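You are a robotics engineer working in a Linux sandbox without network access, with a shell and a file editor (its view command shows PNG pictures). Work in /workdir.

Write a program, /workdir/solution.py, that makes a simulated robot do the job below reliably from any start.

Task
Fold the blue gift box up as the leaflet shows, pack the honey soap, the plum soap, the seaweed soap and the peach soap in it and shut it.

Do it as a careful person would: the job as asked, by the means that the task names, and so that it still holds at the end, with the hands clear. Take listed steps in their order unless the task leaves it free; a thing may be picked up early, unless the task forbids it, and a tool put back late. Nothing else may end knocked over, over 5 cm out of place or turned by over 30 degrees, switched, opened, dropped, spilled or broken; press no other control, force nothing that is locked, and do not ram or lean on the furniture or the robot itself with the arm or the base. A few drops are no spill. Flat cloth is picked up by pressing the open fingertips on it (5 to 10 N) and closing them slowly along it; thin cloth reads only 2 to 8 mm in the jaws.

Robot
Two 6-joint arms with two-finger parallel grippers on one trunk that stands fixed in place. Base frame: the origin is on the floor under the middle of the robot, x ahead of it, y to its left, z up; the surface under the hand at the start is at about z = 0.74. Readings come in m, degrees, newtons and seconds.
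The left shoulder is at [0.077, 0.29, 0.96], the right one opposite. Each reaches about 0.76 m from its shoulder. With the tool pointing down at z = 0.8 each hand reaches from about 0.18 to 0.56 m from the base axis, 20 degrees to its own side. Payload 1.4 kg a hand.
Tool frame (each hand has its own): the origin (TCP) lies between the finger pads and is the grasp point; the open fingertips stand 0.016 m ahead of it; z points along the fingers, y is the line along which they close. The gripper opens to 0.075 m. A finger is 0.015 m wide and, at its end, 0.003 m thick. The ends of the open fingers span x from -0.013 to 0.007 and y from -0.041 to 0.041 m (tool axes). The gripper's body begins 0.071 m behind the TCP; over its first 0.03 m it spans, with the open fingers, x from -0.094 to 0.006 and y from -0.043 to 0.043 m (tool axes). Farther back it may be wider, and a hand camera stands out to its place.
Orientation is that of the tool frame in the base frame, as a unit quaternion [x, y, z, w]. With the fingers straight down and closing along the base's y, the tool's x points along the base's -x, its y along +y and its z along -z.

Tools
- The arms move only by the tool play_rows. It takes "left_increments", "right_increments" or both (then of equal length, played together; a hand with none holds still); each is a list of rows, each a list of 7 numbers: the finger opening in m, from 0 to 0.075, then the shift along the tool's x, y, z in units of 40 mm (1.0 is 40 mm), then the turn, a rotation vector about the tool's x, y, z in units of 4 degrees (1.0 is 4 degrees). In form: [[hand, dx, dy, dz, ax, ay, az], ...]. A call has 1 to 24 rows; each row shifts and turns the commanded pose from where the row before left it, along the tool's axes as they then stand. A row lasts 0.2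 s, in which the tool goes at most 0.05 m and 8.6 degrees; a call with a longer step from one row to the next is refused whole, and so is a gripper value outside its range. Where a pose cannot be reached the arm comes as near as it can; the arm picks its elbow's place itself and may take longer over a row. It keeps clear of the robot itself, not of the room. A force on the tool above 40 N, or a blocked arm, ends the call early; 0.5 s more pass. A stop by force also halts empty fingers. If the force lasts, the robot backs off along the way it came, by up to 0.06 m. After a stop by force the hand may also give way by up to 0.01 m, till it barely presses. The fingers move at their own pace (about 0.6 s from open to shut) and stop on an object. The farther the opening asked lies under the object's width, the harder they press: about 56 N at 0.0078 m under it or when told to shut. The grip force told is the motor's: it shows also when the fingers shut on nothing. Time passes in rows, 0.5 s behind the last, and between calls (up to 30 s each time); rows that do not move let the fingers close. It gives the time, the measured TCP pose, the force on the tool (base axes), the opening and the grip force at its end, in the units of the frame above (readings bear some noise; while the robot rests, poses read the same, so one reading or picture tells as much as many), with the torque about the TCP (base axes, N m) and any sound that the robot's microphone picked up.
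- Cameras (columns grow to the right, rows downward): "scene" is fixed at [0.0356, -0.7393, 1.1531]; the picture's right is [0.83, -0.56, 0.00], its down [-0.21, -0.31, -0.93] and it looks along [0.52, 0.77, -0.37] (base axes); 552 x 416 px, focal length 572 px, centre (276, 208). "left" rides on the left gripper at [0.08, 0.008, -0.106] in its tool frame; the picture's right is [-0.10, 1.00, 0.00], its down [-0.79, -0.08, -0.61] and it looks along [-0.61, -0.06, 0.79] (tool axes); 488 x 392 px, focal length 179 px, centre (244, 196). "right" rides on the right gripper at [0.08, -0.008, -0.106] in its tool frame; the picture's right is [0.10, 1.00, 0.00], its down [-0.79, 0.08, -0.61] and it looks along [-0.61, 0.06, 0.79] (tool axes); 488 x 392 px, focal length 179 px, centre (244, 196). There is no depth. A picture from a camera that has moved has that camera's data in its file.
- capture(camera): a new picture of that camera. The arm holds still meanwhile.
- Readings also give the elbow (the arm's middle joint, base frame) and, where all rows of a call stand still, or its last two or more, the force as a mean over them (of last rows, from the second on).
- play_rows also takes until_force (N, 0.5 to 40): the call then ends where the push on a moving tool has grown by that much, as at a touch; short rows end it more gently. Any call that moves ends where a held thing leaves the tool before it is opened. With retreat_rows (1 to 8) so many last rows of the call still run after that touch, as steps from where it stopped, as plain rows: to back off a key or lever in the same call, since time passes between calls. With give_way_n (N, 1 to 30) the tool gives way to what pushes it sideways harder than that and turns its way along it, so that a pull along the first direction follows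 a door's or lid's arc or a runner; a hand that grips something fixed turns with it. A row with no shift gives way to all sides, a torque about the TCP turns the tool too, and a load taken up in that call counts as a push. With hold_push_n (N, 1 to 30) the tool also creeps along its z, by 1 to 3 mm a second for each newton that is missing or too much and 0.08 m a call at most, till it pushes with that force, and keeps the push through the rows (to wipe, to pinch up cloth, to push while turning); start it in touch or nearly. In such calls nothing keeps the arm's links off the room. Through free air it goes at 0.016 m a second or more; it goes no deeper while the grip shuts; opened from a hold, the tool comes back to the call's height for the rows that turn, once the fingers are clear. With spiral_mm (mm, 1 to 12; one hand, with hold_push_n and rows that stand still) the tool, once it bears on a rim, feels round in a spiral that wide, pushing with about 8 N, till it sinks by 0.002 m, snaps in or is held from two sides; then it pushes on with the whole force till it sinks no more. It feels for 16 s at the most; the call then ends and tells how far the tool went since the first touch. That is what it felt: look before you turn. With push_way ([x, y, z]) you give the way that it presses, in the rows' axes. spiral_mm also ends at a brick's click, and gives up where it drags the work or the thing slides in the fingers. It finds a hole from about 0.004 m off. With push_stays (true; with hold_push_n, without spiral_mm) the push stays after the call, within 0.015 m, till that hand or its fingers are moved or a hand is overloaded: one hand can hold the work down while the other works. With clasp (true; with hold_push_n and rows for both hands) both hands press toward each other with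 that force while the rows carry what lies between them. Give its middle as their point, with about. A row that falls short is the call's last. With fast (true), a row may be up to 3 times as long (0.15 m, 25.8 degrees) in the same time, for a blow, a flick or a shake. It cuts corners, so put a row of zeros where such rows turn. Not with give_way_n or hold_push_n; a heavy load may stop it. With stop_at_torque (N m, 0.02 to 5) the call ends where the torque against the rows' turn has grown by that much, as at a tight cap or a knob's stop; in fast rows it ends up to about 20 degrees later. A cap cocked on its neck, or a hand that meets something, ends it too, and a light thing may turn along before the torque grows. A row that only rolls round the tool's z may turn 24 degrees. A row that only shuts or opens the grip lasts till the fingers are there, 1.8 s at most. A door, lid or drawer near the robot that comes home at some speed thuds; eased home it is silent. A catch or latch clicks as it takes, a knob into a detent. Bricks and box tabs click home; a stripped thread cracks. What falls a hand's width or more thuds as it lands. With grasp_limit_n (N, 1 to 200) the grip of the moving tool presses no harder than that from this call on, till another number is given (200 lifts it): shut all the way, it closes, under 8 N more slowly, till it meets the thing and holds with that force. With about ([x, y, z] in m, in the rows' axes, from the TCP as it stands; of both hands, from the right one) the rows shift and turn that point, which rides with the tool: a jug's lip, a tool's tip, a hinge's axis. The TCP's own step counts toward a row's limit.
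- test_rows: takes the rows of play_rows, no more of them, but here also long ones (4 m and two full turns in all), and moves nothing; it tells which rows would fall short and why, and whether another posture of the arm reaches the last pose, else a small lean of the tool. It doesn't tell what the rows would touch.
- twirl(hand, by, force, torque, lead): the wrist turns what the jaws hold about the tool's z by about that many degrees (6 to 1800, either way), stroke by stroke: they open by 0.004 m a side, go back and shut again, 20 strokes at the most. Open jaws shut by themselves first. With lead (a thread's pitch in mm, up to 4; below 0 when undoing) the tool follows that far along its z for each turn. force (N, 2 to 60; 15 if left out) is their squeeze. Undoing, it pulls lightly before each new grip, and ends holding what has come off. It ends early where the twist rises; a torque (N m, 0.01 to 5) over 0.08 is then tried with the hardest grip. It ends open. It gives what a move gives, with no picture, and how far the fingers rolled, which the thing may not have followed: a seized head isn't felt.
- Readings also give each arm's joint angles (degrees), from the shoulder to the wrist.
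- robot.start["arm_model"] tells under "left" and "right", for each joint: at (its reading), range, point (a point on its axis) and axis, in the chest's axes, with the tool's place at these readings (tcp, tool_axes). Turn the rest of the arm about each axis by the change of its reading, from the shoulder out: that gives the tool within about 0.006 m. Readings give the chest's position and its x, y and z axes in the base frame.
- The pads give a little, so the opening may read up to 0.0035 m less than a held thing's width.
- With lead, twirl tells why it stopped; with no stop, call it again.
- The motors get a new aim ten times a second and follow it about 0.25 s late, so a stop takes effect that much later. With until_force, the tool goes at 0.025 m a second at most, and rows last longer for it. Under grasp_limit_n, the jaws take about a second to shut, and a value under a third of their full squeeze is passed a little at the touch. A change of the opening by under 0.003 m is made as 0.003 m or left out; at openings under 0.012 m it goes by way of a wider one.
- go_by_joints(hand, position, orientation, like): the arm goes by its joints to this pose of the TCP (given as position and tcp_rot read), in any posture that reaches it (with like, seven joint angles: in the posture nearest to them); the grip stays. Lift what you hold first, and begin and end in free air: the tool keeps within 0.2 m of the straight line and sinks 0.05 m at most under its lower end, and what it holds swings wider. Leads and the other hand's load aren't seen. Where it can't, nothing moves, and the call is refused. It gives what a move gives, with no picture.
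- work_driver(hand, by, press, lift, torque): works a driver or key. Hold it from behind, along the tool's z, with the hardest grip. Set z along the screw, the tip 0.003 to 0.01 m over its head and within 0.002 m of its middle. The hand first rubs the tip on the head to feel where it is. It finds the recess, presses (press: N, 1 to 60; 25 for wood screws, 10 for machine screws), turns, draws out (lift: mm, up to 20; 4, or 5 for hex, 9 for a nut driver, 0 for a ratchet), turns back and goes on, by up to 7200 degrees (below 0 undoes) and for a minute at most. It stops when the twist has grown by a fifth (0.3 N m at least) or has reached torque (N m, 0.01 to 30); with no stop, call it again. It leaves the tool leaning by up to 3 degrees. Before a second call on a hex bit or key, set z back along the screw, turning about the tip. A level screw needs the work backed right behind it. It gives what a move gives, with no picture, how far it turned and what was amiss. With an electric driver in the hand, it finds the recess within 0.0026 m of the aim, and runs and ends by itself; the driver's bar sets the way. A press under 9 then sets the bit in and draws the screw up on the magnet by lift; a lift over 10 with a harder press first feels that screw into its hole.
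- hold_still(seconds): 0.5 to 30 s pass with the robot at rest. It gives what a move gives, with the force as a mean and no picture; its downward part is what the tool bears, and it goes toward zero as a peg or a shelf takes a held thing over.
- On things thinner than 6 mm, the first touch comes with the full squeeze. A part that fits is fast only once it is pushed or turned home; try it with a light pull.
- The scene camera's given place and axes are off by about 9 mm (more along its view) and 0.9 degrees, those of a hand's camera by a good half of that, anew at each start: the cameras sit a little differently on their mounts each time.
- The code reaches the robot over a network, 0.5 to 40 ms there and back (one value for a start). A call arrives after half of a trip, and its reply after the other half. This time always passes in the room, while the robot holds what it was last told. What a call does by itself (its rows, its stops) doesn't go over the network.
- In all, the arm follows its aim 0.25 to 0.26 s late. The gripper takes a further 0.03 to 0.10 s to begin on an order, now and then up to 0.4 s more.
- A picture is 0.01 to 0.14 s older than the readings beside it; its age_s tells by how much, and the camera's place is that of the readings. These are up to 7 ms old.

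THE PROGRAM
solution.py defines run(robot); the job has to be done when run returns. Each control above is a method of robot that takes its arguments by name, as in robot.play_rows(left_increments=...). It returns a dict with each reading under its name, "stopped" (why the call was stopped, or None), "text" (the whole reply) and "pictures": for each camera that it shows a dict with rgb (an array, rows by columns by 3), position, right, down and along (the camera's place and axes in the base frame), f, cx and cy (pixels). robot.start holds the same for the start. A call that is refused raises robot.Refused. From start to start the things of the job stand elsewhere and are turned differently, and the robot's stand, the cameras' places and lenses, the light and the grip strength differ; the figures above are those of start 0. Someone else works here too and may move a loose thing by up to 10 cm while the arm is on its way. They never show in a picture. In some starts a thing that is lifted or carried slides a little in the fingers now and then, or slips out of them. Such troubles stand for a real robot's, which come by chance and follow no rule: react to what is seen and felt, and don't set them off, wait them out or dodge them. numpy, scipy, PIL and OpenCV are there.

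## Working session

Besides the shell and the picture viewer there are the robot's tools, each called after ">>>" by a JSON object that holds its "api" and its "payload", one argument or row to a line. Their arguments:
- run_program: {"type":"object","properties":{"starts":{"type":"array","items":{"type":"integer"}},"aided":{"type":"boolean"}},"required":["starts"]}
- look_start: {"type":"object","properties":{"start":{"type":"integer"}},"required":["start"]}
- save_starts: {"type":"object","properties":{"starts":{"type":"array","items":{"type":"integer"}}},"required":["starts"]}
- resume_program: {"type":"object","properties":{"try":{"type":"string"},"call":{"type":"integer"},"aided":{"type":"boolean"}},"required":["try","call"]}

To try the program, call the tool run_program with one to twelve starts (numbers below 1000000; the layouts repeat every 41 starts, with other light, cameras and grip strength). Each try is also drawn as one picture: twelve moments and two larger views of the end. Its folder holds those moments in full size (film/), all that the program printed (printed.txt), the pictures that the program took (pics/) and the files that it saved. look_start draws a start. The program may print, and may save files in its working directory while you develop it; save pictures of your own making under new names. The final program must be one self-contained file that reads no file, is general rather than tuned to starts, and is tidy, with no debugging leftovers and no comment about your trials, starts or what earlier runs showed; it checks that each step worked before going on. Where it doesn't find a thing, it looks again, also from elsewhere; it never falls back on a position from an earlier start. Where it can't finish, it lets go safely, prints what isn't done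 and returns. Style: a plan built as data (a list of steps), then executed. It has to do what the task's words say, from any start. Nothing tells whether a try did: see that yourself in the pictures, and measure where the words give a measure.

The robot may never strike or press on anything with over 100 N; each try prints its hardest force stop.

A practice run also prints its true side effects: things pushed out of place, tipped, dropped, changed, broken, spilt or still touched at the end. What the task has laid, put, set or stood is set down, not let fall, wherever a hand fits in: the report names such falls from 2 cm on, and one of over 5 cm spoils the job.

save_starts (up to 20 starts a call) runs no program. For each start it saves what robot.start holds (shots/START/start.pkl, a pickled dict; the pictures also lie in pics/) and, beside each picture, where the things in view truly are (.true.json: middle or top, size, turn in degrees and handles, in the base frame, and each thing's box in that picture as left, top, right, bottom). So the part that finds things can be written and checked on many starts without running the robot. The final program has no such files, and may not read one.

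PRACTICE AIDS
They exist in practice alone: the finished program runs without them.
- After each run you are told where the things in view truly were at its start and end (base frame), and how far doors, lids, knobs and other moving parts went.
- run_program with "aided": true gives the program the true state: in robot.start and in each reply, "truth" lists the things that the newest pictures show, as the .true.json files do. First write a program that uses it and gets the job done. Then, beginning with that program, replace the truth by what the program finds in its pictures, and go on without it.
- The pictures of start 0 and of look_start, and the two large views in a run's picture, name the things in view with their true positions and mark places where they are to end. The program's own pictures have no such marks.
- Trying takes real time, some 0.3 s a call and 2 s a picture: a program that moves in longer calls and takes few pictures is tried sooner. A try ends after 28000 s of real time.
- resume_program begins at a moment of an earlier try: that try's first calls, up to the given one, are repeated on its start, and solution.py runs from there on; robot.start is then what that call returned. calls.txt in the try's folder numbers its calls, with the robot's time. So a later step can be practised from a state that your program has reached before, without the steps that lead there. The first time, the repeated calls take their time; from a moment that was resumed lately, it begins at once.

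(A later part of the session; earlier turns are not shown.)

```bash
cd /workdir; cat dev/core.py dev/model.py
```

```text
import math
import re
from collections import namedtuple
from contextlib import suppress

import cv2
import numpy as np
from scipy.spatial.transform import Rotation


def vec(*a):
    return np.array(a, float)


def rot(axis, deg):
    x, y, z = np.asarray(axis, float) / np.linalg.norm(axis)
    k = np.array([[0, -z, y], [z, 0, -x], [-y, x, 0]])
    return np.eye(3) + sin(deg) * k + (1 - cos(deg)) * k @ k


def sin(deg):
    return math.sin(math.radians(deg))


def cos(deg):
    return math.cos(math.radians(deg))


def rx(deg):
    return rot((1, 0, 0), deg)


def ry(deg):
    return rot((0, 1, 0), deg)


def rz(deg):
    return rot((0, 0, 1), deg)


def rotvec(R):
    return Rotation.from_matrix(R).as_rotvec()


def turned(v):
    return Rotation.from_rotvec(v).as_matrix()


def angle_between(A, B):
    return np.degrees(np.linalg.norm(rotvec(A.T @ B)))


def wrap(deg):
    return (deg + 180) % 360 - 180


BOARD, TABLE = 0.749, 0.74
HANDS = ('left', 'right')
SIDE = {'left': 1, 'right': -1}
OTHER = {'left': 'right', 'right': 'left'}
DOWN = np.diag([-1.0, 1.0, -1.0])
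TIP = vec(0.002, 0, 0.016)
BULK = np.array([(-0.094, 0.047, -0.071), (-0.094, -0.047, -0.071), (0.1, 0.02, -0.1), (0.1, -0.02, -0.1)])
STAND = vec(0.17, 0, 0.885)
JOINTS = [0, 1, 3, 4, 5, 6]
JOINT_STIFFNESS = vec(80, 80, 80, 11, 10, 10)


class Trouble(Exception):
    """A move or a step did not go as planned."""


class FellShort(Trouble):
    """A move ended where the arm would have met the robot itself."""


class Arm:
    """Kinematics of one arm."""

    def __init__(self, model, chest, chest_axes):
        self.at = np.array(model['at'])[JOINTS]
        self.range = np.array(model['range'])[JOINTS]
        self.point = np.array(model['point'])[JOINTS] @ chest_axes + chest
        self.axis = np.array(model['axis'])[JOINTS] @ chest_axes
        self.axis /= np.linalg.norm(self.axis, axis=1)[:, None]
        self.tcp = np.array(model['tcp']) @ chest_axes + chest
        self.axes = Rotation.from_matrix((np.array(model['tool_axes']) @ chest_axes).T).as_matrix()
        self.errors = np.zeros(7)

    def error_shares(self, q):
        """How the arm's errors (six joint offsets and the shoulder's sag) add to each joint's reading."""
        points = self.forward(q)[2]
        return np.c_[np.eye(6), np.eye(6)[1] * (np.linalg.norm((points[4] - points[1])[:2]) - 0.28)]

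    def error(self, q):
        return self.error_shares(q) @ self.errors

    def forward(self, q):
        R, t, points, axes = np.eye(3), np.zeros(3), [], []
        for point, axis, angle in zip(self.point, self.axis, q - self.at):
            points.append(R @ point + t)
            axes.append(R @ axis)
            turn = rot(axis, angle)
            t = t + R @ (point - turn @ point)
            R = R @ turn
        return R @ self.tcp + t, R @ self.axes, np.array(points), np.array(axes)

    def limits(self):
        return self.range[:, 0] + self.errors[:6], self.range[:, 1] + self.errors[:6]

    def inverse(self, p, R, q):
        for _ in range(60):
            at, axes_at, points, axes = self.forward(q)
            error = np.r_[p - at, 0.2 * rotvec(R @ axes_at.T)]
            if np.linalg.norm(error) < 5e-5:
                break
            J = np.r_[np.cross(axes, at - points).T, 0.2 * axes.T]
            step = np.degrees(np.linalg.solve(J.T @ J + 1e-4 * np.eye(6), J.T @ error))
            q = np.clip(q + step * min(1, 15 / abs(step).max()), *self.limits())
        return q, np.linalg.norm(error)


class Way:
    """A waypoint: the tool's point `at` goes to p, turned as R, with that opening, pushing with `push`."""

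    def __init__(self, p, R, grip=0.0, at=TIP, push=(0, 0, 0)):
        self.p, self.R, self.grip = np.array(p, float), R, grip
        self.at, self.push = np.array(at, float), np.array(push, float)

    def but(self, shift=(0, 0, 0), **changes):
        return Way(**{**vars(self), 'p': self.p + shift, **changes})

    def toward(self, end, part):
        p = self.p + self.R @ (end.at - self.at)
        return Way(p + part * (end.p - p), self.R @ turned(part * rotvec(self.R.T @ end.R)),
                   end.grip, end.at, self.push + part * (end.push - self.push))

    def gentle(self, end, part):
        """How much of the way one row may cover, so that the fingers come down slowly on the box and the board."""
        start, here, last = (self.toward(end, f).height() for f in (0, part, 1))
        return np.interp(here, (0.02, 0.04, 0.085, 0.13), (0.005, 0.011, 0.012, 0.04)) / max(start - last, 1e-6)

    def height(self):
        tips = [TIP + (0, side * self.grip / 2, 0) - self.at for side in (-1, 1)]
        return min((self.p + self.R @ tip)[2] for tip in tips) - BOARD


class Rig:
    """Moves both hands through waypoints and keeps track of what they were told."""

    def __init__(self, robot):
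        self.robot, self.last = robot, robot.start
        chest, axes = np.array(self.last['chest position']), np.array(self.last['chest axes'])
        self.arm = {h: Arm(self.last['arm_model'][h], chest, axes) for h in HANDS}
        self.told, self.wanted, self.way, self.q = {}, {}, {}, {}
        self.working, self.clicks, self.jolts = HANDS, 0, 0
        for hand in HANDS:
            self.sync(hand, min(0.075, self.opening(hand)))

    def reading(self, hand):
        return np.array(self.last[hand + '_position']), Rotation.from_quat(self.last[hand + '_tcp_rot']).as_matrix()

    def joints(self, hand):
        return np.array(self.last[hand + '_joint angles'])[JOINTS]

    def pose(self, hand):
        """The tool's place and axes, then the joints' points and axes, with the arm's errors made up for."""
        arm, q = self.arm[hand], self.joints(hand)
        return arm.forward(q + arm.error(q))

    def opening(self, hand):
        return self.last[hand + '_grip_width']

    def point(self, hand):
        p, R = self.pose(hand)[:2]
        return p + R @ self.way[hand].at

    def measured(self, hand, grip):
        p, R = self.pose(hand)[:2]
        return Way(p + R @ TIP, R, grip)

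    def sync(self, hand, grip):
        self.told[hand], self.q[hand], self.way[hand] = self.reading(hand), self.joints(hand), self.measured(hand, grip)
        self.wanted[hand] = *self.told[hand], self.way[hand]

    def regain(self, hand):
        """In free air: goes on from the reading, if it has come apart from what the hand was told."""
        (p, R), (at, axes) = self.told[hand], self.reading(hand)
        if np.linalg.norm(p - at) > 0.008 or angle_between(R, axes) > 3:
            self.sync(hand, self.way[hand].grip)

    def margin(self, hand, ways):
        """What the arm has to spare at these waypoints: degrees in the joints, millimetres to the robot's own stand."""
        arm, q, spare = self.arm[hand], self.arm[hand].at, 90
        for way in ways:
            q, error = arm.inverse(way.p - way.R @ way.at, way.R, q)
            low, high = arm.limits()
            p, R, joints, _ = arm.forward(q)
            body = np.r_[p + BULK @ R.T, joints[3:] - (0.045, 0, 0.045)]
            spare = min(spare, -1000 * error if error > 1e-3 else np.minimum(q - low, high - q).min(),
                        1000 * (body - STAND)[:, ::2].max(1).min())
        return spare

    def aim(self, hand, way):
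        """The place and axes to ask for, so that the soft joints push as the waypoint says, and that waypoint."""
        arm = self.arm[hand]
        q, error = arm.inverse(way.p - way.R @ way.at, way.R, self.q[hand])
        if error > 1e-3:
            raise Trouble('the %s hand cannot reach %s' % (hand, way.p.round(3)))
        self.q[hand] = q
        points, axes = arm.forward(q)[2:]
        return (*arm.forward(q - arm.error(q) + np.degrees(np.cross(axes, way.p - points) @ way.push / JOINT_STIFFNESS))[:2], way)

    def divide(self, now, ways, step=0.03, turn=8, newton=3.0):
        """The aims, row by row, from now through lists of waypoints. step, turn and newton limit the change per row."""
        aims = []
        for k in range(max(map(len, ways.values()))):
            ends = {h: w[min(k, len(w) - 1)] for h, w in ways.items()}
            count = 1
            for h, end in ends.items():
                start = now[h].toward(end, 0)
                count = max(count, np.linalg.norm(end.p - start.p) / step, angle_between(start.R, end.R) / turn,
                            np.linalg.norm(end.push - start.push) / newton)
            count, done = math.ceil(count - 1e-6), 0.0
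            while done < 1 - 1e-6:
                done = min(1.0, done + min(1 / count, *(now[h].gentle(end, done) for h, end in ends.items())))
                aims.append({h: self.aim(h, now[h].toward(end, done)) for h, end in ends.items()})
            now = ends
        return aims

    def move(self, ways, squeeze=None, **limits):
        """Takes the hands through their waypoints, side by side. squeeze limits their grip from now on."""
        ways = {h: w if isinstance(w, list) else [w] for h, w in ways.items()}
        aims, options = self.divide(self.way, ways, **limits), {'grasp_limit_n': squeeze} if squeeze else {}
        self.way, self.working, self.jolts = {**self.way, **{h: w[-1] for h, w in ways.items()}}, tuple(ways), 0
        while aims:
            aims, options = self.play(aims, options), {}

    def play(self, aims, options):
        """Plays one call's worth of rows toward these aims and returns the aims that are left."""
        rows, reached, before = {h: [] for h in aims[0]}, [0], []
        while reached[-1] < len(aims) and len(reached) <= 24:
            before.append((dict(self.told), dict(self.wanted)))
            aim = aims[reached[-1]]
            parts = math.ceil(max(max(1, np.linalg.norm(p - self.told[h][0]) / 0.048, angle_between(self.told[h][1], R) / 8.4)
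                                  for h, (p, R, _) in aim.items()))
            for h, (p, R, way) in aim.items():
                at, axes = self.told[h]
                shift, spin = (p - at) / parts, rotvec(axes.T @ R) / parts
                rows[h].append([float(way.grip), *(axes.T @ shift / 0.04), *(np.degrees(spin) / 4)])
                self.told[h] = at + shift, axes @ turned(spin)
            reached.append(reached[-1] + (parts == 1))
            self.wanted.update(aim if parts == 1 else {})
        try:
            self.last = self.robot.play_rows(**{h + '_increments': r for h, r in rows.items()}, **options)
        except self.robot.Refused as refusal:
            self.fall_back(*before[0])
            raise Trouble('a move was refused: %s' % refusal)
        self.clicks += self.last['text'].count('click')
        if stop := self.last['stopped']:
            row = re.search(r'row (\d+)', stop)
            played = min(reached[int(row.group(1)) if row else -1], len(aims) - 1)
            return self.take_up(stop, [{**self.wanted, **aim} for aim in aims[played:]])
        if short := re.search(r'out of reach\D*(\d+)', self.last['text']):
            self.fall_back(*before[int(short.group(1)) - 1])
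            raise FellShort('a move fell short')
        return aims[reached[-1]:]

    def fall_back(self, told, wanted):
        self.told, self.wanted, self.way = told, wanted, {h: way for h, (_, _, way) in wanted.items()}

    def take_up(self, stop, aims):
        """Card that leaves the fingers, or a jolt under a firm push, stops the hands for nothing: then they go on."""
        self.told = {h: self.reading(h) for h in HANDS}
        if 'held thing' in stop:
            return aims
        ways = {h: way for h, (_, _, way) in aims[0].items()}
        self.jolts += 1
        if 'force' in stop and self.jolts <= 3 and any(np.linalg.norm(way.push) > 10 for way in ways.values()):
            return self.divide({h: self.measured(h, ways[h].grip) for h in HANDS}, {h: [ways[h]] for h in HANDS}, 0.005, 2, 2.0) + aims
        for hand in HANDS:
            self.sync(hand, ways[hand].grip)
        raise Trouble('a move ended early: ' + stop)

# The box. Its frame: origin under the middle of the base, x toward the lid, y along the creases of the long walls.
CARD = 0.002
DEPTH, WIDTH, WALL = 0.056, 0.096, 0.06
MIRROR = np.diag([1.0, -1.0, 1.0])
EAR = [(0.057, 0.0935), (0.057, 0.142), (0.062, 0.147), (0.098, 0.147), (0.114, 0.116), (0.115, 0.0935)]


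def both_sides(half):
    return half + [(x, -y) for x, y in reversed(half)]


def make_panels():
    """name: (parent, a point of its crease, the way from the crease into the panel, outline), all as the blank lies flat."""
    panels = {
        'base': (None, (0, 0), (1, 0), both_sides([(-0.056, 0.096), (0.056, 0.096)])),
        'front': ('base', (-0.056, 0), (-1, 0), both_sides([(-0.1156, 0.0935), (-0.056, 0.0935)])),
        'back': ('base', (0.056, 0), (1, 0), both_sides([(0.056, 0.0935), (0.116, 0.0935)])),
        'lid': ('back', (0.116, 0), (1, 0), both_sides([(0.116, 0.0878), (0.2257, 0.0878)])),
        'tuck': ('lid', (0.2257, 0), (1, 0), both_sides([(0.2257, 0.0805), (0.259, 0.0805), (0.273, 0.0745), (0.279, 0.0605)])),
    }
    for side, s in SIDE.items():
        for name, parent, y, outline in (
                ('outer', 'base', 0.096, [(-0.056, 0.096), (-0.056, 0.156), (0.056, 0.156), (0.056, 0.096)]),
                ('top', side + ' outer', 0.156, [(-0.056, 0.156), (-0.056, 0.1606), (0.056, 0.1606), (0.056, 0.156)]),
                ('inner', side + ' top', 0.1606, [(-0.053, 0.1606), (-0.053, 0.2195), (0.053, 0.2195), (0.053, 0.1606)]),
                ('front ear', 'front', 0.0935, [(-x, y) for x, y in EAR]),
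                ('back ear', 'back', 0.0935, EAR),
                ('wing', 'lid', 0.0878, [(0.117, 0.0878), (0.122, 0.101), (0.13, 0.114), (0.145, 0.129), (0.165, 0.141), (0.2, 0.141), (0.2235, 0.0878)])):
            panels[side + ' ' + name] = (parent, (0, s * y), (0, s), [(a, s * b) for a, b in outline])
    return panels


PANELS = make_panels()


def panel_frames(folds):
    """Where each panel stands in the box's frame, as (R, t), with the creases folded by these angles."""
    frames = {}
    for name, (parent, crease, outward, _) in PANELS.items():
        if parent is None:
            frames[name] = np.eye(3), np.zeros(3)
            continue
        R, t = frames[parent]
        point, turn = vec(*crease, CARD / 2), rot((outward[1], -outward[0], 0), folds.get(name, 0))
        frames[name] = R @ turn, t + R @ (point - turn @ point)
    return frames
```

```bash
cd /workdir; cat dev/vision.py; cat dev/devtail.py dev/mk.py dev/F dev/S
```

```text
# Seeing: the box's edges are matched with those in the pictures.
NAMES = list(PANELS)
FOLDS = NAMES[1:]
CAMERAS = HANDS + ('scene',)
CUBE = np.array([(x, y, z) for x in (-1, 1) for y in (-1, 1) for z in (-1, 1)], float)
BALL = np.r_[CUBE * 0.65, np.eye(3) * 1.1, -np.eye(3) * 1.1]
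BLUE = 0.19


def hangs_on(name, fold):
    return name is not None and (name == fold or hangs_on(PANELS[name][0], fold))


def panel_sides():
    """Each panel as half planes, and points along its sides with their outward way and their panel's number."""
    planes, points, ways, owners = np.zeros((len(NAMES), 8, 3)), [], [], []
    for k, name in enumerate(NAMES):
        outline = np.array(PANELS[name][3])
        for i, (a, b) in enumerate(zip(outline, np.roll(outline, -1, 0))):
            way = (b - a)[::-1] * (1, -1) / np.linalg.norm(b - a)
            way *= np.sign(way @ (a - outline.mean(0)))
            planes[k, i] = *way, -way @ a
            count = max(1, round(np.linalg.norm(b - a) / 0.006))
            points += [(*(a + (b - a) * (j + 0.5) / count), 0) for j in range(count)]
            ways += [(*way, 0)] * count
            owners += [k] * count
    return planes, np.array(points), np.array(ways), np.array(owners)


PLANES, EDGE_POINTS, EDGE_WAYS, EDGE_OWNERS = panel_sides()
HANGS = np.array([[hangs_on(name, fold) for fold in FOLDS] for name in NAMES])


def sure_panels(unsure):
    """Which panels hang on none of these folds."""
    return ~(HANGS & [fold in unsure for fold in FOLDS]).any(1)


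def spin_about(points, axes):
    """The motions (shift at the origin, turn) of one degree about these axes."""
    return np.radians(np.c_[np.cross(points, axes), axes])


def free_motions(point, axes):
    return np.r_[np.c_[axes.T, np.zeros((3, 3))], spin_about(np.tile(point, (3, 1)), axes.T)]


def block(low, high):
    return (vec(*low) + high) / 2 + CUBE * (vec(*high) - low) / 2


def arm_hulls(rig, hand, own):
    """Convex bodies that cover an arm, each as points. Its own camera does not see itself."""
    p, R, joints, _ = rig.pose(hand)
    half = rig.opening(hand) / 2
    finger = np.r_[block((-0.006, half - 0.003, 0.01), (0.011, half + 0.007, 0.02)),
                   block((-0.09, half - 0.003, -0.075), (0.011, half + 0.031, -0.062))]
    parts = [finger, finger @ MIRROR, block((-0.098, -0.07, -0.135), (0.012, 0.07, -0.068))]
    parts += [] if own else [block((0, -0.028, -0.138), (0.105, 0.028, -0.082))]
    links = [np.r_[a + r * BALL, b + r * BALL] for a, b, r in zip(joints, joints[1:], (0.06, 0.06, 0.05, 0.048, 0.04))]
    return [p + part @ R.T for part in parts] + links


def colour_cast(rgb):
    """A camera's tint, from the brightest of a picture's nearly grey pixels."""
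    pixels = rgb[::3, ::3].reshape(-1, 3).astype(float)
    pixels = pixels[(np.ptp(pixels, axis=1) < 0.3 * pixels.max(1)) & (pixels.max(1) < 250)]
    white = pixels[pixels.sum(1) >= np.percentile(pixels.sum(1), 85)].mean(0)
    return white / white.mean()


class View:
    """One picture, with how its camera stood and what the arms hide in it."""

    def __init__(self, rig, camera, picture, cast):
        self.camera, self.arm = camera, rig.arm.get(camera)
        self.f, self.centre = picture['f'], vec(picture['cx'], picture['cy']) - 0.5
        p = np.array(picture['position'])
        R = Rotation.from_matrix(np.array([picture[k] for k in ('right', 'down', 'along')]).T).as_matrix()
        if self.arm:
            self.q = rig.joints(camera)
            self.shares = self.arm.error_shares(self.q)
            tool, axes = self.arm.forward(self.q)[:2]
            p, R = axes.T @ (p - tool), axes.T @ R
        self.mount = p, R
        self.rgb = cv2.GaussianBlur((picture['rgb'] / cast).astype(np.float32), (0, 0), 0.6)
        red, _, blue = np.moveaxis(self.rgb, 2, 0)
        self.layers = np.dstack([(blue - red) / (blue + red + 20), np.log(self.rgb.mean(2) + 10), np.ones_like(red)])
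        self.hulls = [hull for hand in HANDS for hull in arm_hulls(rig, hand, hand == camera)]

    def place(self, errors, play=np.zeros(6)):
        """Sets where the camera stands, and how each of its errors (mount, then arm) and its play move it."""
        p, R = self.mount
        p, R = p + R @ errors[:3], R @ turned(np.radians(errors[3:6]))
        arm = np.zeros((7, 6))
        if self.arm:
            tool, axes, points, joint_axes = self.arm.forward(self.q + self.shares @ errors[6:])
            p, R, arm = tool + axes @ p, axes @ R, self.shares.T @ spin_about(points, joint_axes)
        pivot, turn = p + R[:, 2] * (0.14 if self.arm else 0.9), turned(np.radians(play[3:]))
        self.p, self.R = pivot + play[:3] + turn @ (p - pivot), turn @ R
        self.motions = np.r_[free_motions(self.p, self.R), arm, free_motions(pivot, np.eye(3))]

    def project(self, points):
        seen = (points - self.p) @ self.R
        return self.centre + self.f * seen[..., :2] / np.maximum(seen[..., 2:], 1e-3)

    def rays(self, pixels):
        return np.insert((pixels - self.centre) / self.f, 2, 1, axis=-1) @ self.R.T

    def cover(self, hulls):
        """The pixels that these convex bodies take."""
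        mask = np.zeros(self.rgb.shape[:2], np.uint8)
        for hull in hulls:
            depth = (hull - self.p) @ self.R[:, 2] - 0.01
            near, far, ahead = hull[depth <= 0, None], hull[depth > 0], depth[depth > 0]
            cuts = far + (near - far) * (ahead / (ahead - depth[depth <= 0, None]))[..., None]
            if len(far):
                pixels = self.project(np.r_[far, cuts.reshape(-1, 3)])
                cv2.fillConvexPoly(mask, cv2.convexHull(pixels.round().astype(np.int32)), 1)
        return mask > 0

    def mask_arms(self):
        """Rules out what the arms hide. Of the rest, what is blue or enclosed by blue makes the silhouette."""
        free = self.layers[..., 2] = ~self.cover(self.hulls)
        blue = cv2.medianBlur((free & (self.layers[..., 0] > BLUE)).astype(np.uint8), 5)
        blue = cv2.morphologyEx(blue, cv2.MORPH_CLOSE, np.ones((11, 11)))
        self.silhouette = free & (cv2.fillPoly(blue, cv2.findContours(blue, cv2.RETR_EXTERNAL, cv2.CHAIN_APPROX_SIMPLE)[0], 1) > 0)

    def sample(self, pixels, layers=None):
        return cv2.remap(self.layers if layers is None else layers, pixels.astype(np.float32), None, cv2.INTER_LINEAR)

    def ground(self):
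        """Blueness, light and whether it is in sight, for each cell of the board's level."""
        return np.moveaxis(self.sample(self.project(GROUND)), 2, 0)

    def edges(self, frames, reach):
        """The box's edge points that should show: their number, place, pixel and outward normal, whether they stand
        against the background, and how much of an edge the picture has along each normal."""
        Rs, ts = frames
        eye = np.einsum('kij,ki->kj', Rs, self.p - ts)
        face = CARD * (eye[:, 2] > CARD / 2)
        R = Rs[EDGE_OWNERS]
        points = np.einsum('nij,nj->ni', R, EDGE_POINTS) + ts[EDGE_OWNERS] + R[:, :, 2] * face[EDGE_OWNERS, None]
        way = np.einsum('nij,nj->ni', R, EDGE_WAYS)
        pixels = self.project(points)
        normal = (self.project(points + 1e-4 * np.cross(R[:, :, 2], way)) - pixels)[:, ::-1] * (1, -1)
        normal *= np.sign(((self.project(points + 1e-4 * way) - pixels) * normal).sum(1))[:, None]
        normal /= np.linalg.norm(normal, axis=1)[:, None] + 1e-12
        ids = np.flatnonzero(((points - self.p) @ self.R[:, 2] > 0.03) & (self.sample(pixels[None])[0, :, 2] > 0.99))
        rays = self.rays(np.r_[pixels[ids] - 3 * normal[ids], pixels[ids] + 3 * normal[ids]]) @ Rs
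        depth = (face - eye[:, 2])[:, None] / (rays[..., 2] + 1e-12)
        hits = np.insert(eye[:, None, :2] + depth[..., None] * rays[..., :2], 2, 1, axis=2)
        depth[(depth < 0) | ((hits @ PLANES.transpose(0, 2, 1)).max(2) > 0)] = np.inf
        inner, outer = np.where(np.isinf(depth.min(0)), -1, depth.argmin(0)).reshape(2, -1)
        flush = (abs((Rs[inner, :, 2] * Rs[outer, :, 2]).sum(1)) > 0.9) & (outer >= 0)
        flush &= abs(((points[ids] - ts[outer]) * Rs[outer, :, 2]).sum(1) - face[outer]) < 0.002
        keep = (inner == EDGE_OWNERS[ids]) & ~flush
        ids, clear = ids[keep], outer[keep, None] < 0
        lines = pixels[ids, None] + normal[ids, None] * np.arange(-reach - 3, reach + 4)[:, None]
        blue, light, free = np.moveaxis(self.sample(lines) if len(ids) else np.zeros((0, 2 * reach + 7, 3)), 2, 0)
        within, beyond = blue[:, :-6], blue[:, 6:]
        strength = np.where(clear, (blue[:, 2:-4] - blue[:, 4:-2]) / 0.12 * (within - beyond > 0.1) * (beyond < BLUE),
                            abs(light[:, 2:-4] - light[:, 4:-2]) / 0.12 * (beyond > BLUE))
        strength *= (within > BLUE) & (free[:, :-6] > 0.99) & (free[:, 6:] > 0.99)
        keep = (free[:, reach] > 0.99) & (free[:, reach + 6] > 0.99)
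        ids = ids[keep]
        return ids, points[ids], pixels[ids], normal[ids], clear[keep, 0], strength[keep]


class Sight:
    """What is known of the box (x, y, yaw, then its folds) and of the cameras' and arms' errors."""
    ERRORS = {'left': vec(0.002, 0.002, 0.007, 0.4, 0.4, 0.4, 0.7, 1.2, 1.8, 3, 1.2, 2, 2.5),
              'scene': vec(0.006, 0.006, 0.012, 0.7, 0.7, 0.7, *[1e-6] * 7)}
    ERRORS['right'] = ERRORS['left']
    PLAY = {'left': np.repeat((0.0012, 0.3), 3), 'right': np.repeat((0.0012, 0.3), 3), 'scene': np.repeat((0.001, 0.05), 3)}

    def __init__(self):
        self.box = np.zeros(3 + len(FOLDS))
        self.errors, self.casts = {camera: np.zeros(13) for camera in CAMERAS}, {}

    def __getitem__(self, fold):
        return self.box[3 + FOLDS.index(fold)]

    def __setitem__(self, fold, angle):
        self.box[3 + FOLDS.index(fold)] = angle

    def pose(self):
        return vec(*self.box[:2], BOARD), rz(self.box[2])

    def frames(self):
        origin, axes = self.pose()
        Rs, ts = map(np.array, zip(*panel_frames(dict(zip(FOLDS, self.box[3:]))).values()))
        return axes @ Rs, origin + ts @ axes.T

    def motions(self, frames):
        creases = np.array([R @ (*PANELS[n][1], CARD / 2) + t for n, R, t in zip(NAMES, *frames)])
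        axes = np.array([R @ (PANELS[n][2][1], -PANELS[n][2][0], 0) for n, R in zip(NAMES, frames[0])])
        return np.r_[free_motions(self.pose()[0], np.eye(3))[[0, 1, 5]], spin_about(creases[1:], axes[1:])]

    def fit(self, views, doubt, reaches, calibrate=False):
        """Moves the box, within its doubt, till its edges lie on the pictures'. Tells what doubt is left."""
        size = len(self.box)
        blocks = {camera: size + 13 * k + np.arange(13) for k, camera in enumerate(CAMERAS)}
        plays = size + 39 + np.arange(6 * len(views)).reshape(-1, 6)
        x = np.concatenate([self.box, *(self.errors[c] for c in CAMERAS), np.zeros(plays.size)])
        expected = x.copy()
        expected[size:] *= not calibrate
        spread = np.concatenate([doubt, *(self.ERRORS[c] * (1 if calibrate else 1e-3) for c in CAMERAS),
                                 *(self.PLAY[view.camera] for view in views)])
        for reach in reaches:
            frames = self.frames()
            rows, misses, motions = [], [], self.motions(frames)
            for view, play in zip(views, plays):
                view.place(x[blocks[view.camera]], x[play])
                ids, points, pixels, normal, clear, strength = view.edges(frames, reach)
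                score = np.minimum(strength, 1.5) * (1 - 0.5 * abs(np.linspace(-1, 1, 2 * reach + 1)))
                near = abs(np.arange(2 * reach + 1) - score.argmax(1)[:, None]) <= 2
                weight = np.maximum(strength, 0) ** 3 * near + 1e-12
                miss = weight @ np.arange(-reach, reach + 1) / weight.sum(1)
                found = (score.max(1) > 0.35) & (clear | (reach < 8))
                depth = (points - view.p) @ view.R[:, 2]
                slope = np.c_[view.f * normal, -(normal * (pixels - view.centre)).sum(1)] @ view.R.T / depth[:, None]
                wrench = np.c_[slope, np.cross(points, slope)]
                row = np.zeros((len(ids), len(x)))
                row[:, :size] = wrench @ motions.T
                row[:, 3:size] *= HANGS[EDGE_OWNERS[ids]]
                row[:, np.r_[blocks[view.camera], play]] = -wrench @ view.motions.T
                noise = np.hypot(np.where(clear, 1.0, 2.0), 0.0008 * view.f / depth)
                rows.append((row / noise[:, None])[found])
                misses.append(np.c_[miss / noise, miss][found])
            rows, misses, step = np.concatenate(rows) * spread, np.concatenate(misses), np.zeros(len(x))
            for scale in (1, 0.5, 0.3, 0.3):
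                left = (misses[:, 0] - rows @ step) * misses[:, 1] / (misses[:, 0] + 1e-12)
                weighted = rows.T / (1 + (left / (scale * reach)) ** 2) ** 2 * min(1, 4 / reach) ** 2
                stiffness = weighted @ rows + np.eye(len(x))
                step = np.linalg.solve(stiffness, weighted @ misses[:, 0] + (expected - x) / spread)
            x += step * spread
            self.box, self.errors = x[:size].copy(), {c: x[blocks[c]] for c in CAMERAS}
        for view, play in zip(views, plays):
            view.place(x[blocks[view.camera]], x[play])
        return (spread * np.sqrt(np.diag(np.linalg.inv(stiffness))))[:size]

    def support(self, views):
        """For each panel: how many of its edge points should show, how many do, and how many lie off the silhouette."""
        frames, counts = self.frames(), np.zeros((3, len(NAMES)))
        for view in views:
            ids, _, pixels, normal, _, strength = view.edges(frames, 2)
            column, row = (pixels - 3 * normal).round().astype(int).T
            for count, values in zip(counts, (np.ones(len(ids)), np.clip(strength.max(1), 0, 1), ~view.silhouette[row, column])):
                count += np.bincount(EDGE_OWNERS[ids], values, len(NAMES))
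        return counts

    def left_over(self, views):
        """How much of the silhouettes the box does not cover, in square centimetres."""
        panels = [t + np.array(panel[3]) @ R[:, :2].T for panel, R, t in zip(PANELS.values(), *self.frames())]
        return sum(np.count_nonzero(view.silhouette & ~view.cover(panels)) * (100 * np.linalg.norm(self.pose()[0] - view.p) / view.f) ** 2
                   for view in views)

    def agreement(self, views, unsure=()):
        return vec(-0.4, 1, -0.6) @ self.support(views) @ sure_panels(unsure) - 0.2 * self.left_over(views)

    def search(self, views, unsure):
        """Sets the box to the place nearby where most of it falls on blue."""
        (Rs, ts), origin = self.frames(), self.pose()[0]
        sure = sure_panels(unsure)[EDGE_OWNERS]
        points = (np.einsum('nij,nj->ni', Rs[EDGE_OWNERS], EDGE_POINTS - 0.004 * EDGE_WAYS) + ts[EDGE_OWNERS])[sure][::4] - origin
        shifts = np.array([(x, y, 0) for x in range(-14, 15) for y in range(-14, 15)]) * 0.01
        votes = {view: (view.silhouette - np.float32(0.7)) * view.layers[..., 2] for view in views}
< truncated lines 270-347 >
...= np.zeros(2)
        for view, evidence in zip(self.views, self.evidence):
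            if (centre - view.p) @ view.R[:, 2] < 0.05:
                continue
            shape, eye = np.zeros(evidence.shape, np.uint8), (view.p - centre) @ axes[:, 0]
            for k in np.argsort([-abs(eye - x) for x in (-0.02, 0, 0.02)]):
                corners = (view.project(centre + SOAP_PARTS[k] @ axes.T) * 8).round().astype(np.int32)
                cv2.fillConvexPoly(shape, cv2.convexHull(corners), int(k != 1), shift=3)
            covered = evidence[shape.view(bool)]
            total += covered.sum(), abs(covered).sum()
        return total

    def refine(self, pose, x, steps):
        """Climbs from x to where pose(x) matches best. Tells the match, its quality and that x."""
        best = self.match(*pose(x))
        for scale in (1, 0.5, 0.25, 0.12):
            for _ in range(8):
                trials = [x + scale * step for step in np.r_[np.diag(steps), -np.diag(steps)] if step.any()]
                matches = np.array([self.match(*pose(trial)) for trial in trials])
                if matches[:, 0].max() <= best[0]:
                    break
                x, best = trials[matches[:, 0].argmax()], matches[matches[:, 0].argmax()]
        return best[0], best[0] / (best[1] + 20), x

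    @staticmethod
    def flat(x):
        return vec(*x[:2], x[3] + 0.009), rz(x[2])

    def settle(self, x):
        return self.refine(self.flat, x, (0.004, 0.004, 10, 0))

    def stands_out(self, x):
        """Whether the colour ends near that place, as a soap's does."""
        around = [self.flat(x)[0] + CUBE * (0.055, 0.055, 0.015)]
        votes = np.concatenate([evidence[view.cover(around)] for view, evidence in zip(self.views, self.evidence)])
        return votes.sum() < -0.5 * abs(votes).sum()

    def lying(self, floor):
        """Where the soap lies on that level (x, y, yaw, level), or None."""
        guesses = [vec(x + 0.018 * cos(a), y + 0.018 * sin(a), a, floor)
                   for x, y in self.patches(floor + 0.012) for a in range(0, 360, 30)]
        guesses = sorted(filter(self.stands_out, guesses), key=lambda x: -self.match(*self.flat(x))[0])
        _, quality, x = max(map(self.settle, guesses[:3]), key=lambda fit: fit[0], default=(0, 0, None))
        return x if quality > 0.2 else None

    def patches(self, z):
        """Where the largest patches of the soap's colour would be at that height."""
        for view, evidence in zip(self.views, self.evidence):
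            _, _, sizes, middles = cv2.connectedComponentsWithStats((evidence > 0).astype(np.uint8))
            for k in np.argsort(-sizes[1:, cv2.CC_STAT_AREA])[:6] + 1:
                ray = view.rays(middles[k])
                x, y, _ = view.p + ray * (z - view.p[2]) / min(ray[2], -1e-3)
                if sizes[k, cv2.CC_STAT_AREA] > 15 and 0.15 < x < 0.78 and abs(y) < 0.65:
                    yield x, y


# ---------------------------------------------------------------- development only
import builtins, zlib, pickle, base64, traceback, sys, time
np.set_printoptions(precision=4, suppress=True, linewidth=200)
_LOG = open('log.txt', 'w')
def print(*a, **k): builtins.print(*a, file=_LOG, flush=True)
def fold_name(k): return k.replace(' wall top', ' top').replace(' wall', '').replace('lid wing', 'wing').replace('lid tuck', 'tuck').replace('tuck flap', 'tuck')
def short(k): return {'back': 'B', 'front': 'F', 'lid': 'L', 'tuck': 'T'}.get(k) or ''.join(w[0] for w in k.split())
class Proxy:
    def __init__(s, r, n): s._r = r; s.n = n; s.start = r.start; s.Refused = r.Refused; s.T = {}; s.note(r.start)
    def note(s, rep):
        for t in rep.get('truth', []) or []: s.T[fold_name(t['name'].replace('blue gift ', '').replace('box ', ''))] = {**t, 'n': s.n}
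        for l in rep['text'].split('\n'):
            if not l.startswith(('t:', 'left_', 'right_', 'chest', 'taken', 'left joints allow', 'right joints allow', 'every row', 'stops so far')): print('   NOTE', s.n, l[:150])
    def __getattr__(s, k):
        def call(**a):
            rep = getattr(s._r, k)(**a); s.n += 1; s.note(rep); return rep
        return call
def truth_folds(r, fresh=3): return {k: t['now'] for k, t in r.T.items() if 'now' in t and t['n'] > r.n - fresh}
def plain(o):
    if isinstance(o, Way): return ('Way', plain(vars(o)))
    if isinstance(o, dict): return {k: plain(v) for k, v in o.items()}
    if isinstance(o, np.ndarray): return ('arr', o.tolist())
    if isinstance(o, (list, tuple)): return (type(o).__name__, [plain(v) for v in o])
    if isinstance(o, np.generic): return o.item()
    return o
def unplain(o):
    if isinstance(o, dict): return {k: unplain(v) for k, v in o.items()}
    if isinstance(o, tuple): return Way(**unplain(o[1])) if o[0] == 'Way' else np.array(o[1]) if o[0] == 'arr' else {'list': list, 'tuple': tuple}[o[0]](unplain(v) for v in o[1])
    return o
def push_of(self, hand):
    """The force of the tool, from how far its joints trail their aim."""
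    arm, q = self.arm[hand], self.joints(hand)
    a, A, points, axes = arm.forward(q)
    (p, R), (told_p, told_R) = self.reading(hand), self.told[hand]
    lag = np.radians(arm.inverse(a + told_p - p, told_R @ R.T @ A, q)[0] - q)
    weight = vec(1, 1, 1, 4, 4, 4)
    levers = np.cross(axes, a + A @ self.way[hand].at - points)
    return np.linalg.lstsq(levers * weight[:, None], weight * JOINT_STIFFNESS * lag, rcond=None)[0]
def caller():
    f = sys._getframe(2)
    while f.f_code.co_name in ('move', 'arc', 'clicked', '<genexpr>', 'pinch', 'logged_move', 'logged_look'): f = f.f_back
    return '%s:%d' % (f.f_code.co_name, f.f_lineno)
def readings(rep): return {a: b for a, b in rep.items() if a not in ('pictures', 'truth', 'arm_model', 'text')}
def instrument(job, r):
    rig, move, look, view = job.rig, job.rig.move, job.look, job.view; rec = dict(views={}, looks=[], model=r.start['arm_model'])
    def save(): pickle.dump(plain(rec), open('looks.pkl', 'wb'))
    def logged_move(ways, **k):
        n = max(len(w) if isinstance(w, list) else 1 for w in ways.values())
        if job.k in WATCH and SPLIT and n > 1 and not all(isinstance(w, list) and w[0] is w[-1] for w in ways.values()):
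            for i in range(n): logged_move({h: w[min(i, len(w) - 1)] if isinstance(w, list) else w for h, w in ways.items()}, **k)
            return
        try: move(ways, **k)
        finally:
            who, seen = caller(), ''
            if job.k in WATCH and r.T:
                old = rec.get('old', {}); cams = (CAM or 'scene').split(','); [r.capture(camera=c) for c in cams]; b = r.T['box']
                seen = ' '.join('%s=%.1f' % (short(a), v) for a, v in truth_folds(r, len(cams)).items() if abs(v - old.get(a, 0)) > 0.7) + ' box %s %s %s' % (b['centre'][:2], b['yaw'] + 90, b['tilt'] or ''); rec['old'] = {**old, **{a: v for a, v in truth_folds(r, len(cams)).items() if abs(v - old.get(a, 0)) > 0.7}}
            print('  m#%d' % r.n, who, *['%s %s e%s F%s g%.1f/%.1f' % (h[0], (job.local(rig.way[h].p) * 1000).round().astype(int), ((rig.point(h) - rig.way[h].p) * 1000).round().astype(int), push_of(rig, h).round().astype(int), rig.opening(h) * 1000, rig.last[h + '_gripper_force']) for h in ways], seen)
    def logged_view(camera):
        v = view(camera); pic = rig.last['pictures'][camera]; cv2.imwrite('v%d.png' % r.n, pic['rgb'][..., ::-1], [cv2.IMWRITE_PNG_COMPRESSION, 1])
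        rec['views'][r.n] = dict(camera=camera, last=readings(rig.last), pic={k: x for k, x in pic.items() if k != 'rgb'}, errors=dict(job.sight.errors), T=dict(r.T), k=job.k); return v
    def logged_look(folds=(), **k):
        S = job.sight; before = S.box.copy(); t0 = time.process_time(); views = None
        try: views = look(folds, **k); return views
        finally:
            T = truth_folds(r); rec['looks'].append(dict(n=r.n, k=job.k, who=caller(), before=before, after=S.box.copy(), folds=dict(folds), options=k, truth=T, box=r.T.get('box'))); save()
            bad = {a: v for a, v in T.items() if a in FOLDS and abs(S[a] - v) > 5}; e = ''
            if r.T:
                b = r.T['box']; d = S.box[:3] - (*b['centre'][:2], b['yaw'] + 90); d[2] = wrap(d[2]); e = '%s%s' % ((d * (1000, 1000, 1)).round(1), ' TILT %s' % b['tilt'] if b['tilt'] else '')
            c = S.support(views).sum(1) if views else (1, 0)
            print('  L#%d t%.0f' % (r.n, rig.last['t']), caller(), '(%.0f %.0f %.1f)' % (*S.box[:2] * 1000, wrap(S.box[2])), e, 'q%.2f/%d' % (c[1] / max(c[0], 1), c[0]), *['%s=%.0f' % (short(a), S[a]) for a in dict(folds)], *['!%s %.0f/%.0f' % (short(a), S[a], v) for a, v in bad.items()])
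            if HELP:
                for a, v in bad.items():
                    if abs(S[a] - v) > 9: S[a] = v
    rig.move, job.look, job.view = logged_move, logged_look, logged_view
    return save
def run(robot):
    st = min(map(unplain, pickle.loads(zlib.decompress(base64.b64decode(STATE)))), key=lambda st: abs(st['last']['t'] - robot.start['t']) + 100 * sum(np.linalg.norm(vec(*st['last'][h + '_position']) - robot.start[h + '_position']) for h in HANDS)) if STATE else None
    r = Proxy(robot, st['n'] if st else 0)
    if st: r.start = {**st['last'], 'arm_model': st['model'], 'pictures': {}}; r.T = st['T']
    job = Job(r); g = job.rig; states = {}; first = 0
    if st:
        g.told, g.way, g.q = st['rig']; g.wanted = {h: (*g.told[h], g.way[h]) for h in HANDS}; vars(job).update(st['job']); vars(job.sight).update(st['sight']); first = st['k'] if FIRST is None else FIRST
        for h in HANDS: g.arm[h].errors = job.sight.errors[h][6:]
    save = instrument(job, r)
    class Stop(BaseException): pass
    skipping = [first > 0]
    def wrapped(k, action, again=False):
        def call(job, *args):
            if skipping[0] and k < first: return
            skipping[0] = False; job.k = k
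            if not again and k not in states:
                states[k] = plain(dict(n=r.n, k=k, last={**readings(g.last), 'text': ''}, model=r.start['arm_model'], T=r.T, rig=(g.told, g.way, g.q), sight=vars(job.sight), job={a: b for a, b in vars(job).items() if a not in ('rig', 'sight', 'look', 'view')}))
                pickle.dump(states, open('states.pkl', 'wb')); save()
            if k >= STOP: raise Stop
            print('STEP', k, '+' * again + action.__name__, *args, '#%d' % r.n)
            try: action(job, *args)
            except Exception as e:
                print('FAILED', repr(e), ''.join(traceback.format_exc().splitlines(True)[1:-1]) if not isinstance(e, Trouble) else [(f.name, f.lineno) for f in traceback.extract_tb(e.__traceback__)[1:-1]][:2])
                if not isinstance(e, Trouble): raise Stop
                if r.T or not RETRY:
                    for c in CAMERAS: job.view(c)
                    print('  END #%d' % r.n, ' '.join('%s=%.0f' % (short(a), v) for a, v in truth_folds(r).items() if abs(v) > 1), r.T and [r.T['box'][a] for a in ('centre', 'yaw', 'tilt')]); save()
                if RETRY: raise
                raise Stop
            if k in FORCE: FORCE.remove(k); raise Trouble('forced')
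            if action is survey: print('  far %.3f' % job.far, *[job.sight.errors[h][6:].round(1) for h in HANDS])
            if action is pack and r.T:
                t, b = r.T[args[0] + ' soap'], r.T['box']; print('  soap', ((vec(*t['centre']) - vec(*b['centre'][:2], BOARD)) @ rz(b['yaw'] + 90) * 1000).round(), wrap(2 * (t['yaw'] - b['yaw'] - 90)) / 2, t['tilt'])
        return call
    k = 0
    try:
        for step in PLAN:
            dev = Step(step.name, [(wrapped(k + i, a[0]), *a[1:]) for i, a in enumerate(step.actions)], [(wrapped(k, a[0], True), *a[1:]) for a in step.again]); k += len(step.actions)
            if not carry_out(job, dev): print('GAVE UP', step.name); break
        else: print('DONE all t%.0f #%d' % (g.last['t'], r.n))
    except Stop: print('DONE', job.k, 't%.0f' % g.last['t'])
    save()
"""mk.py [try step] [stop=N] [first=N] [watch=a,b|a-b] [help=0]: builds the development solution.py"""
import sys, glob, pickle, base64, os, zlib
a = [x for x in sys.argv[1:] if '=' not in x]; kw = dict(x.split('=') for x in sys.argv[1:] if '=' in x)
sts = []
for name, k in zip(a[::2], a[1::2]):
    for d in ([sorted(glob.glob('/workdir/runs/*'))[-1]] if name == 'last' else sorted(glob.glob('/workdir/runs/%s' % name) or glob.glob('/workdir/runs/%s*' % name))):
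        st = pickle.load(open(d + '/states.pkl', 'rb')).get(int(k))
        if st: sts.append(st); print('resume', os.path.basename(d), 'call', st['n'])
state = base64.b64encode(zlib.compress(pickle.dumps(sts))).decode() if sts else ''
parts = kw.get('parts', 'core,model,vision,steps').split(',')
watch = [k for w in kw.get('watch', '').split(',') if w for k in range(int(w.split('-')[0]), int(w.split('-')[-1]) + 1)]
src = ''.join(open('/workdir/dev/%s.py' % p).read() for p in parts + ['devtail']) + '\nSTATE = %r\nSTOP = %s\nFIRST = %s\nWATCH = %s\nHELP = %s\nSPLIT = %s\nCAM = %r\n' % (state, kw.get('stop', 99), kw.get('first'), watch, kw.get('help', 0), kw.get('split', 0), kw.get('cam'))
src += 'RETRY = %s\nFORCE = [%s]\n' % (kw.get('retry', 1), kw.get('force', ''))
compile(src, 's', 'exec'); open('/workdir/solution.py', 'w').write(src)
#!/bin/bash
cd /workdir; cat dev/core.py dev/model.py dev/vision.py dev/steps.py > solution.py; python -m py_compile solution.py && wc -l solution.py
#!/usr/bin/env python
"""S run: one compact line of key results per try, then its anomalies"""
import sys,glob,re
for d in sorted(glob.glob('/workdir/runs/%s*'%sys.argv[1])):
    L=open(d+'/log.txt').read().split('\n'); out=[]; odd=[]; k=0
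    for l in L:
        if l.startswith('STEP'): k=int(l.split()[1]); out.append([k,0,''])
        elif l.startswith('  L#'):
            out[-1][1]+=1; t=l.split(' q')[1].split(' !'); out[-1][2]=','.join(t[0].split()[1:]).replace('=','')
            for b in t[1:]:
                n,v=b.split()[0],b.split()[1].split('/')
                if abs(float(v[0])-float(v[1]))>9: odd.append('%d:%s'%(k,b.replace(' ','')))
            if float(t[0][:4])<.72: odd.append('%d:q%s'%(k,t[0][:4]))
            if 'TILT' in l: odd.append('%d:TILT%s'%(k,l.split('TILT ')[1].split()[0]))
        elif 'stops so far' in l or "'forced'" in l: pass
        elif 'leant on' in l: odd.append('%d:leant'%k)
        elif 'passed its limit' in l: odd.append('%d:STOP'%k)
        elif 'NOTE' in l and 'click' not in l and 'held thing' not in l: odd.append('%d:%s'%(k,l.strip()[5:90]))
        elif 'NOTE' in l and 'click' in l: out[-1][2]+='c'*l.count('click')
        elif l.startswith('  soap'): out[-1][2]=re.sub(r'\s+',',',l[7:].replace('.]',']').replace('. ',' ').replace('[ ','['))
        elif l.startswith(('FAILED','DONE','  END','GAVE','While')): odd.append('\n    %d:%s'%(k,l.strip()[:230]))
    print('==',d.split('/')[-1],' '.join('%d%s:%s'%(k,'x%d'%n if n>1 else '',v) for k,n,v in out if (v or n>1)))
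    print('   ',' '.join(dict.fromkeys(odd)))
```

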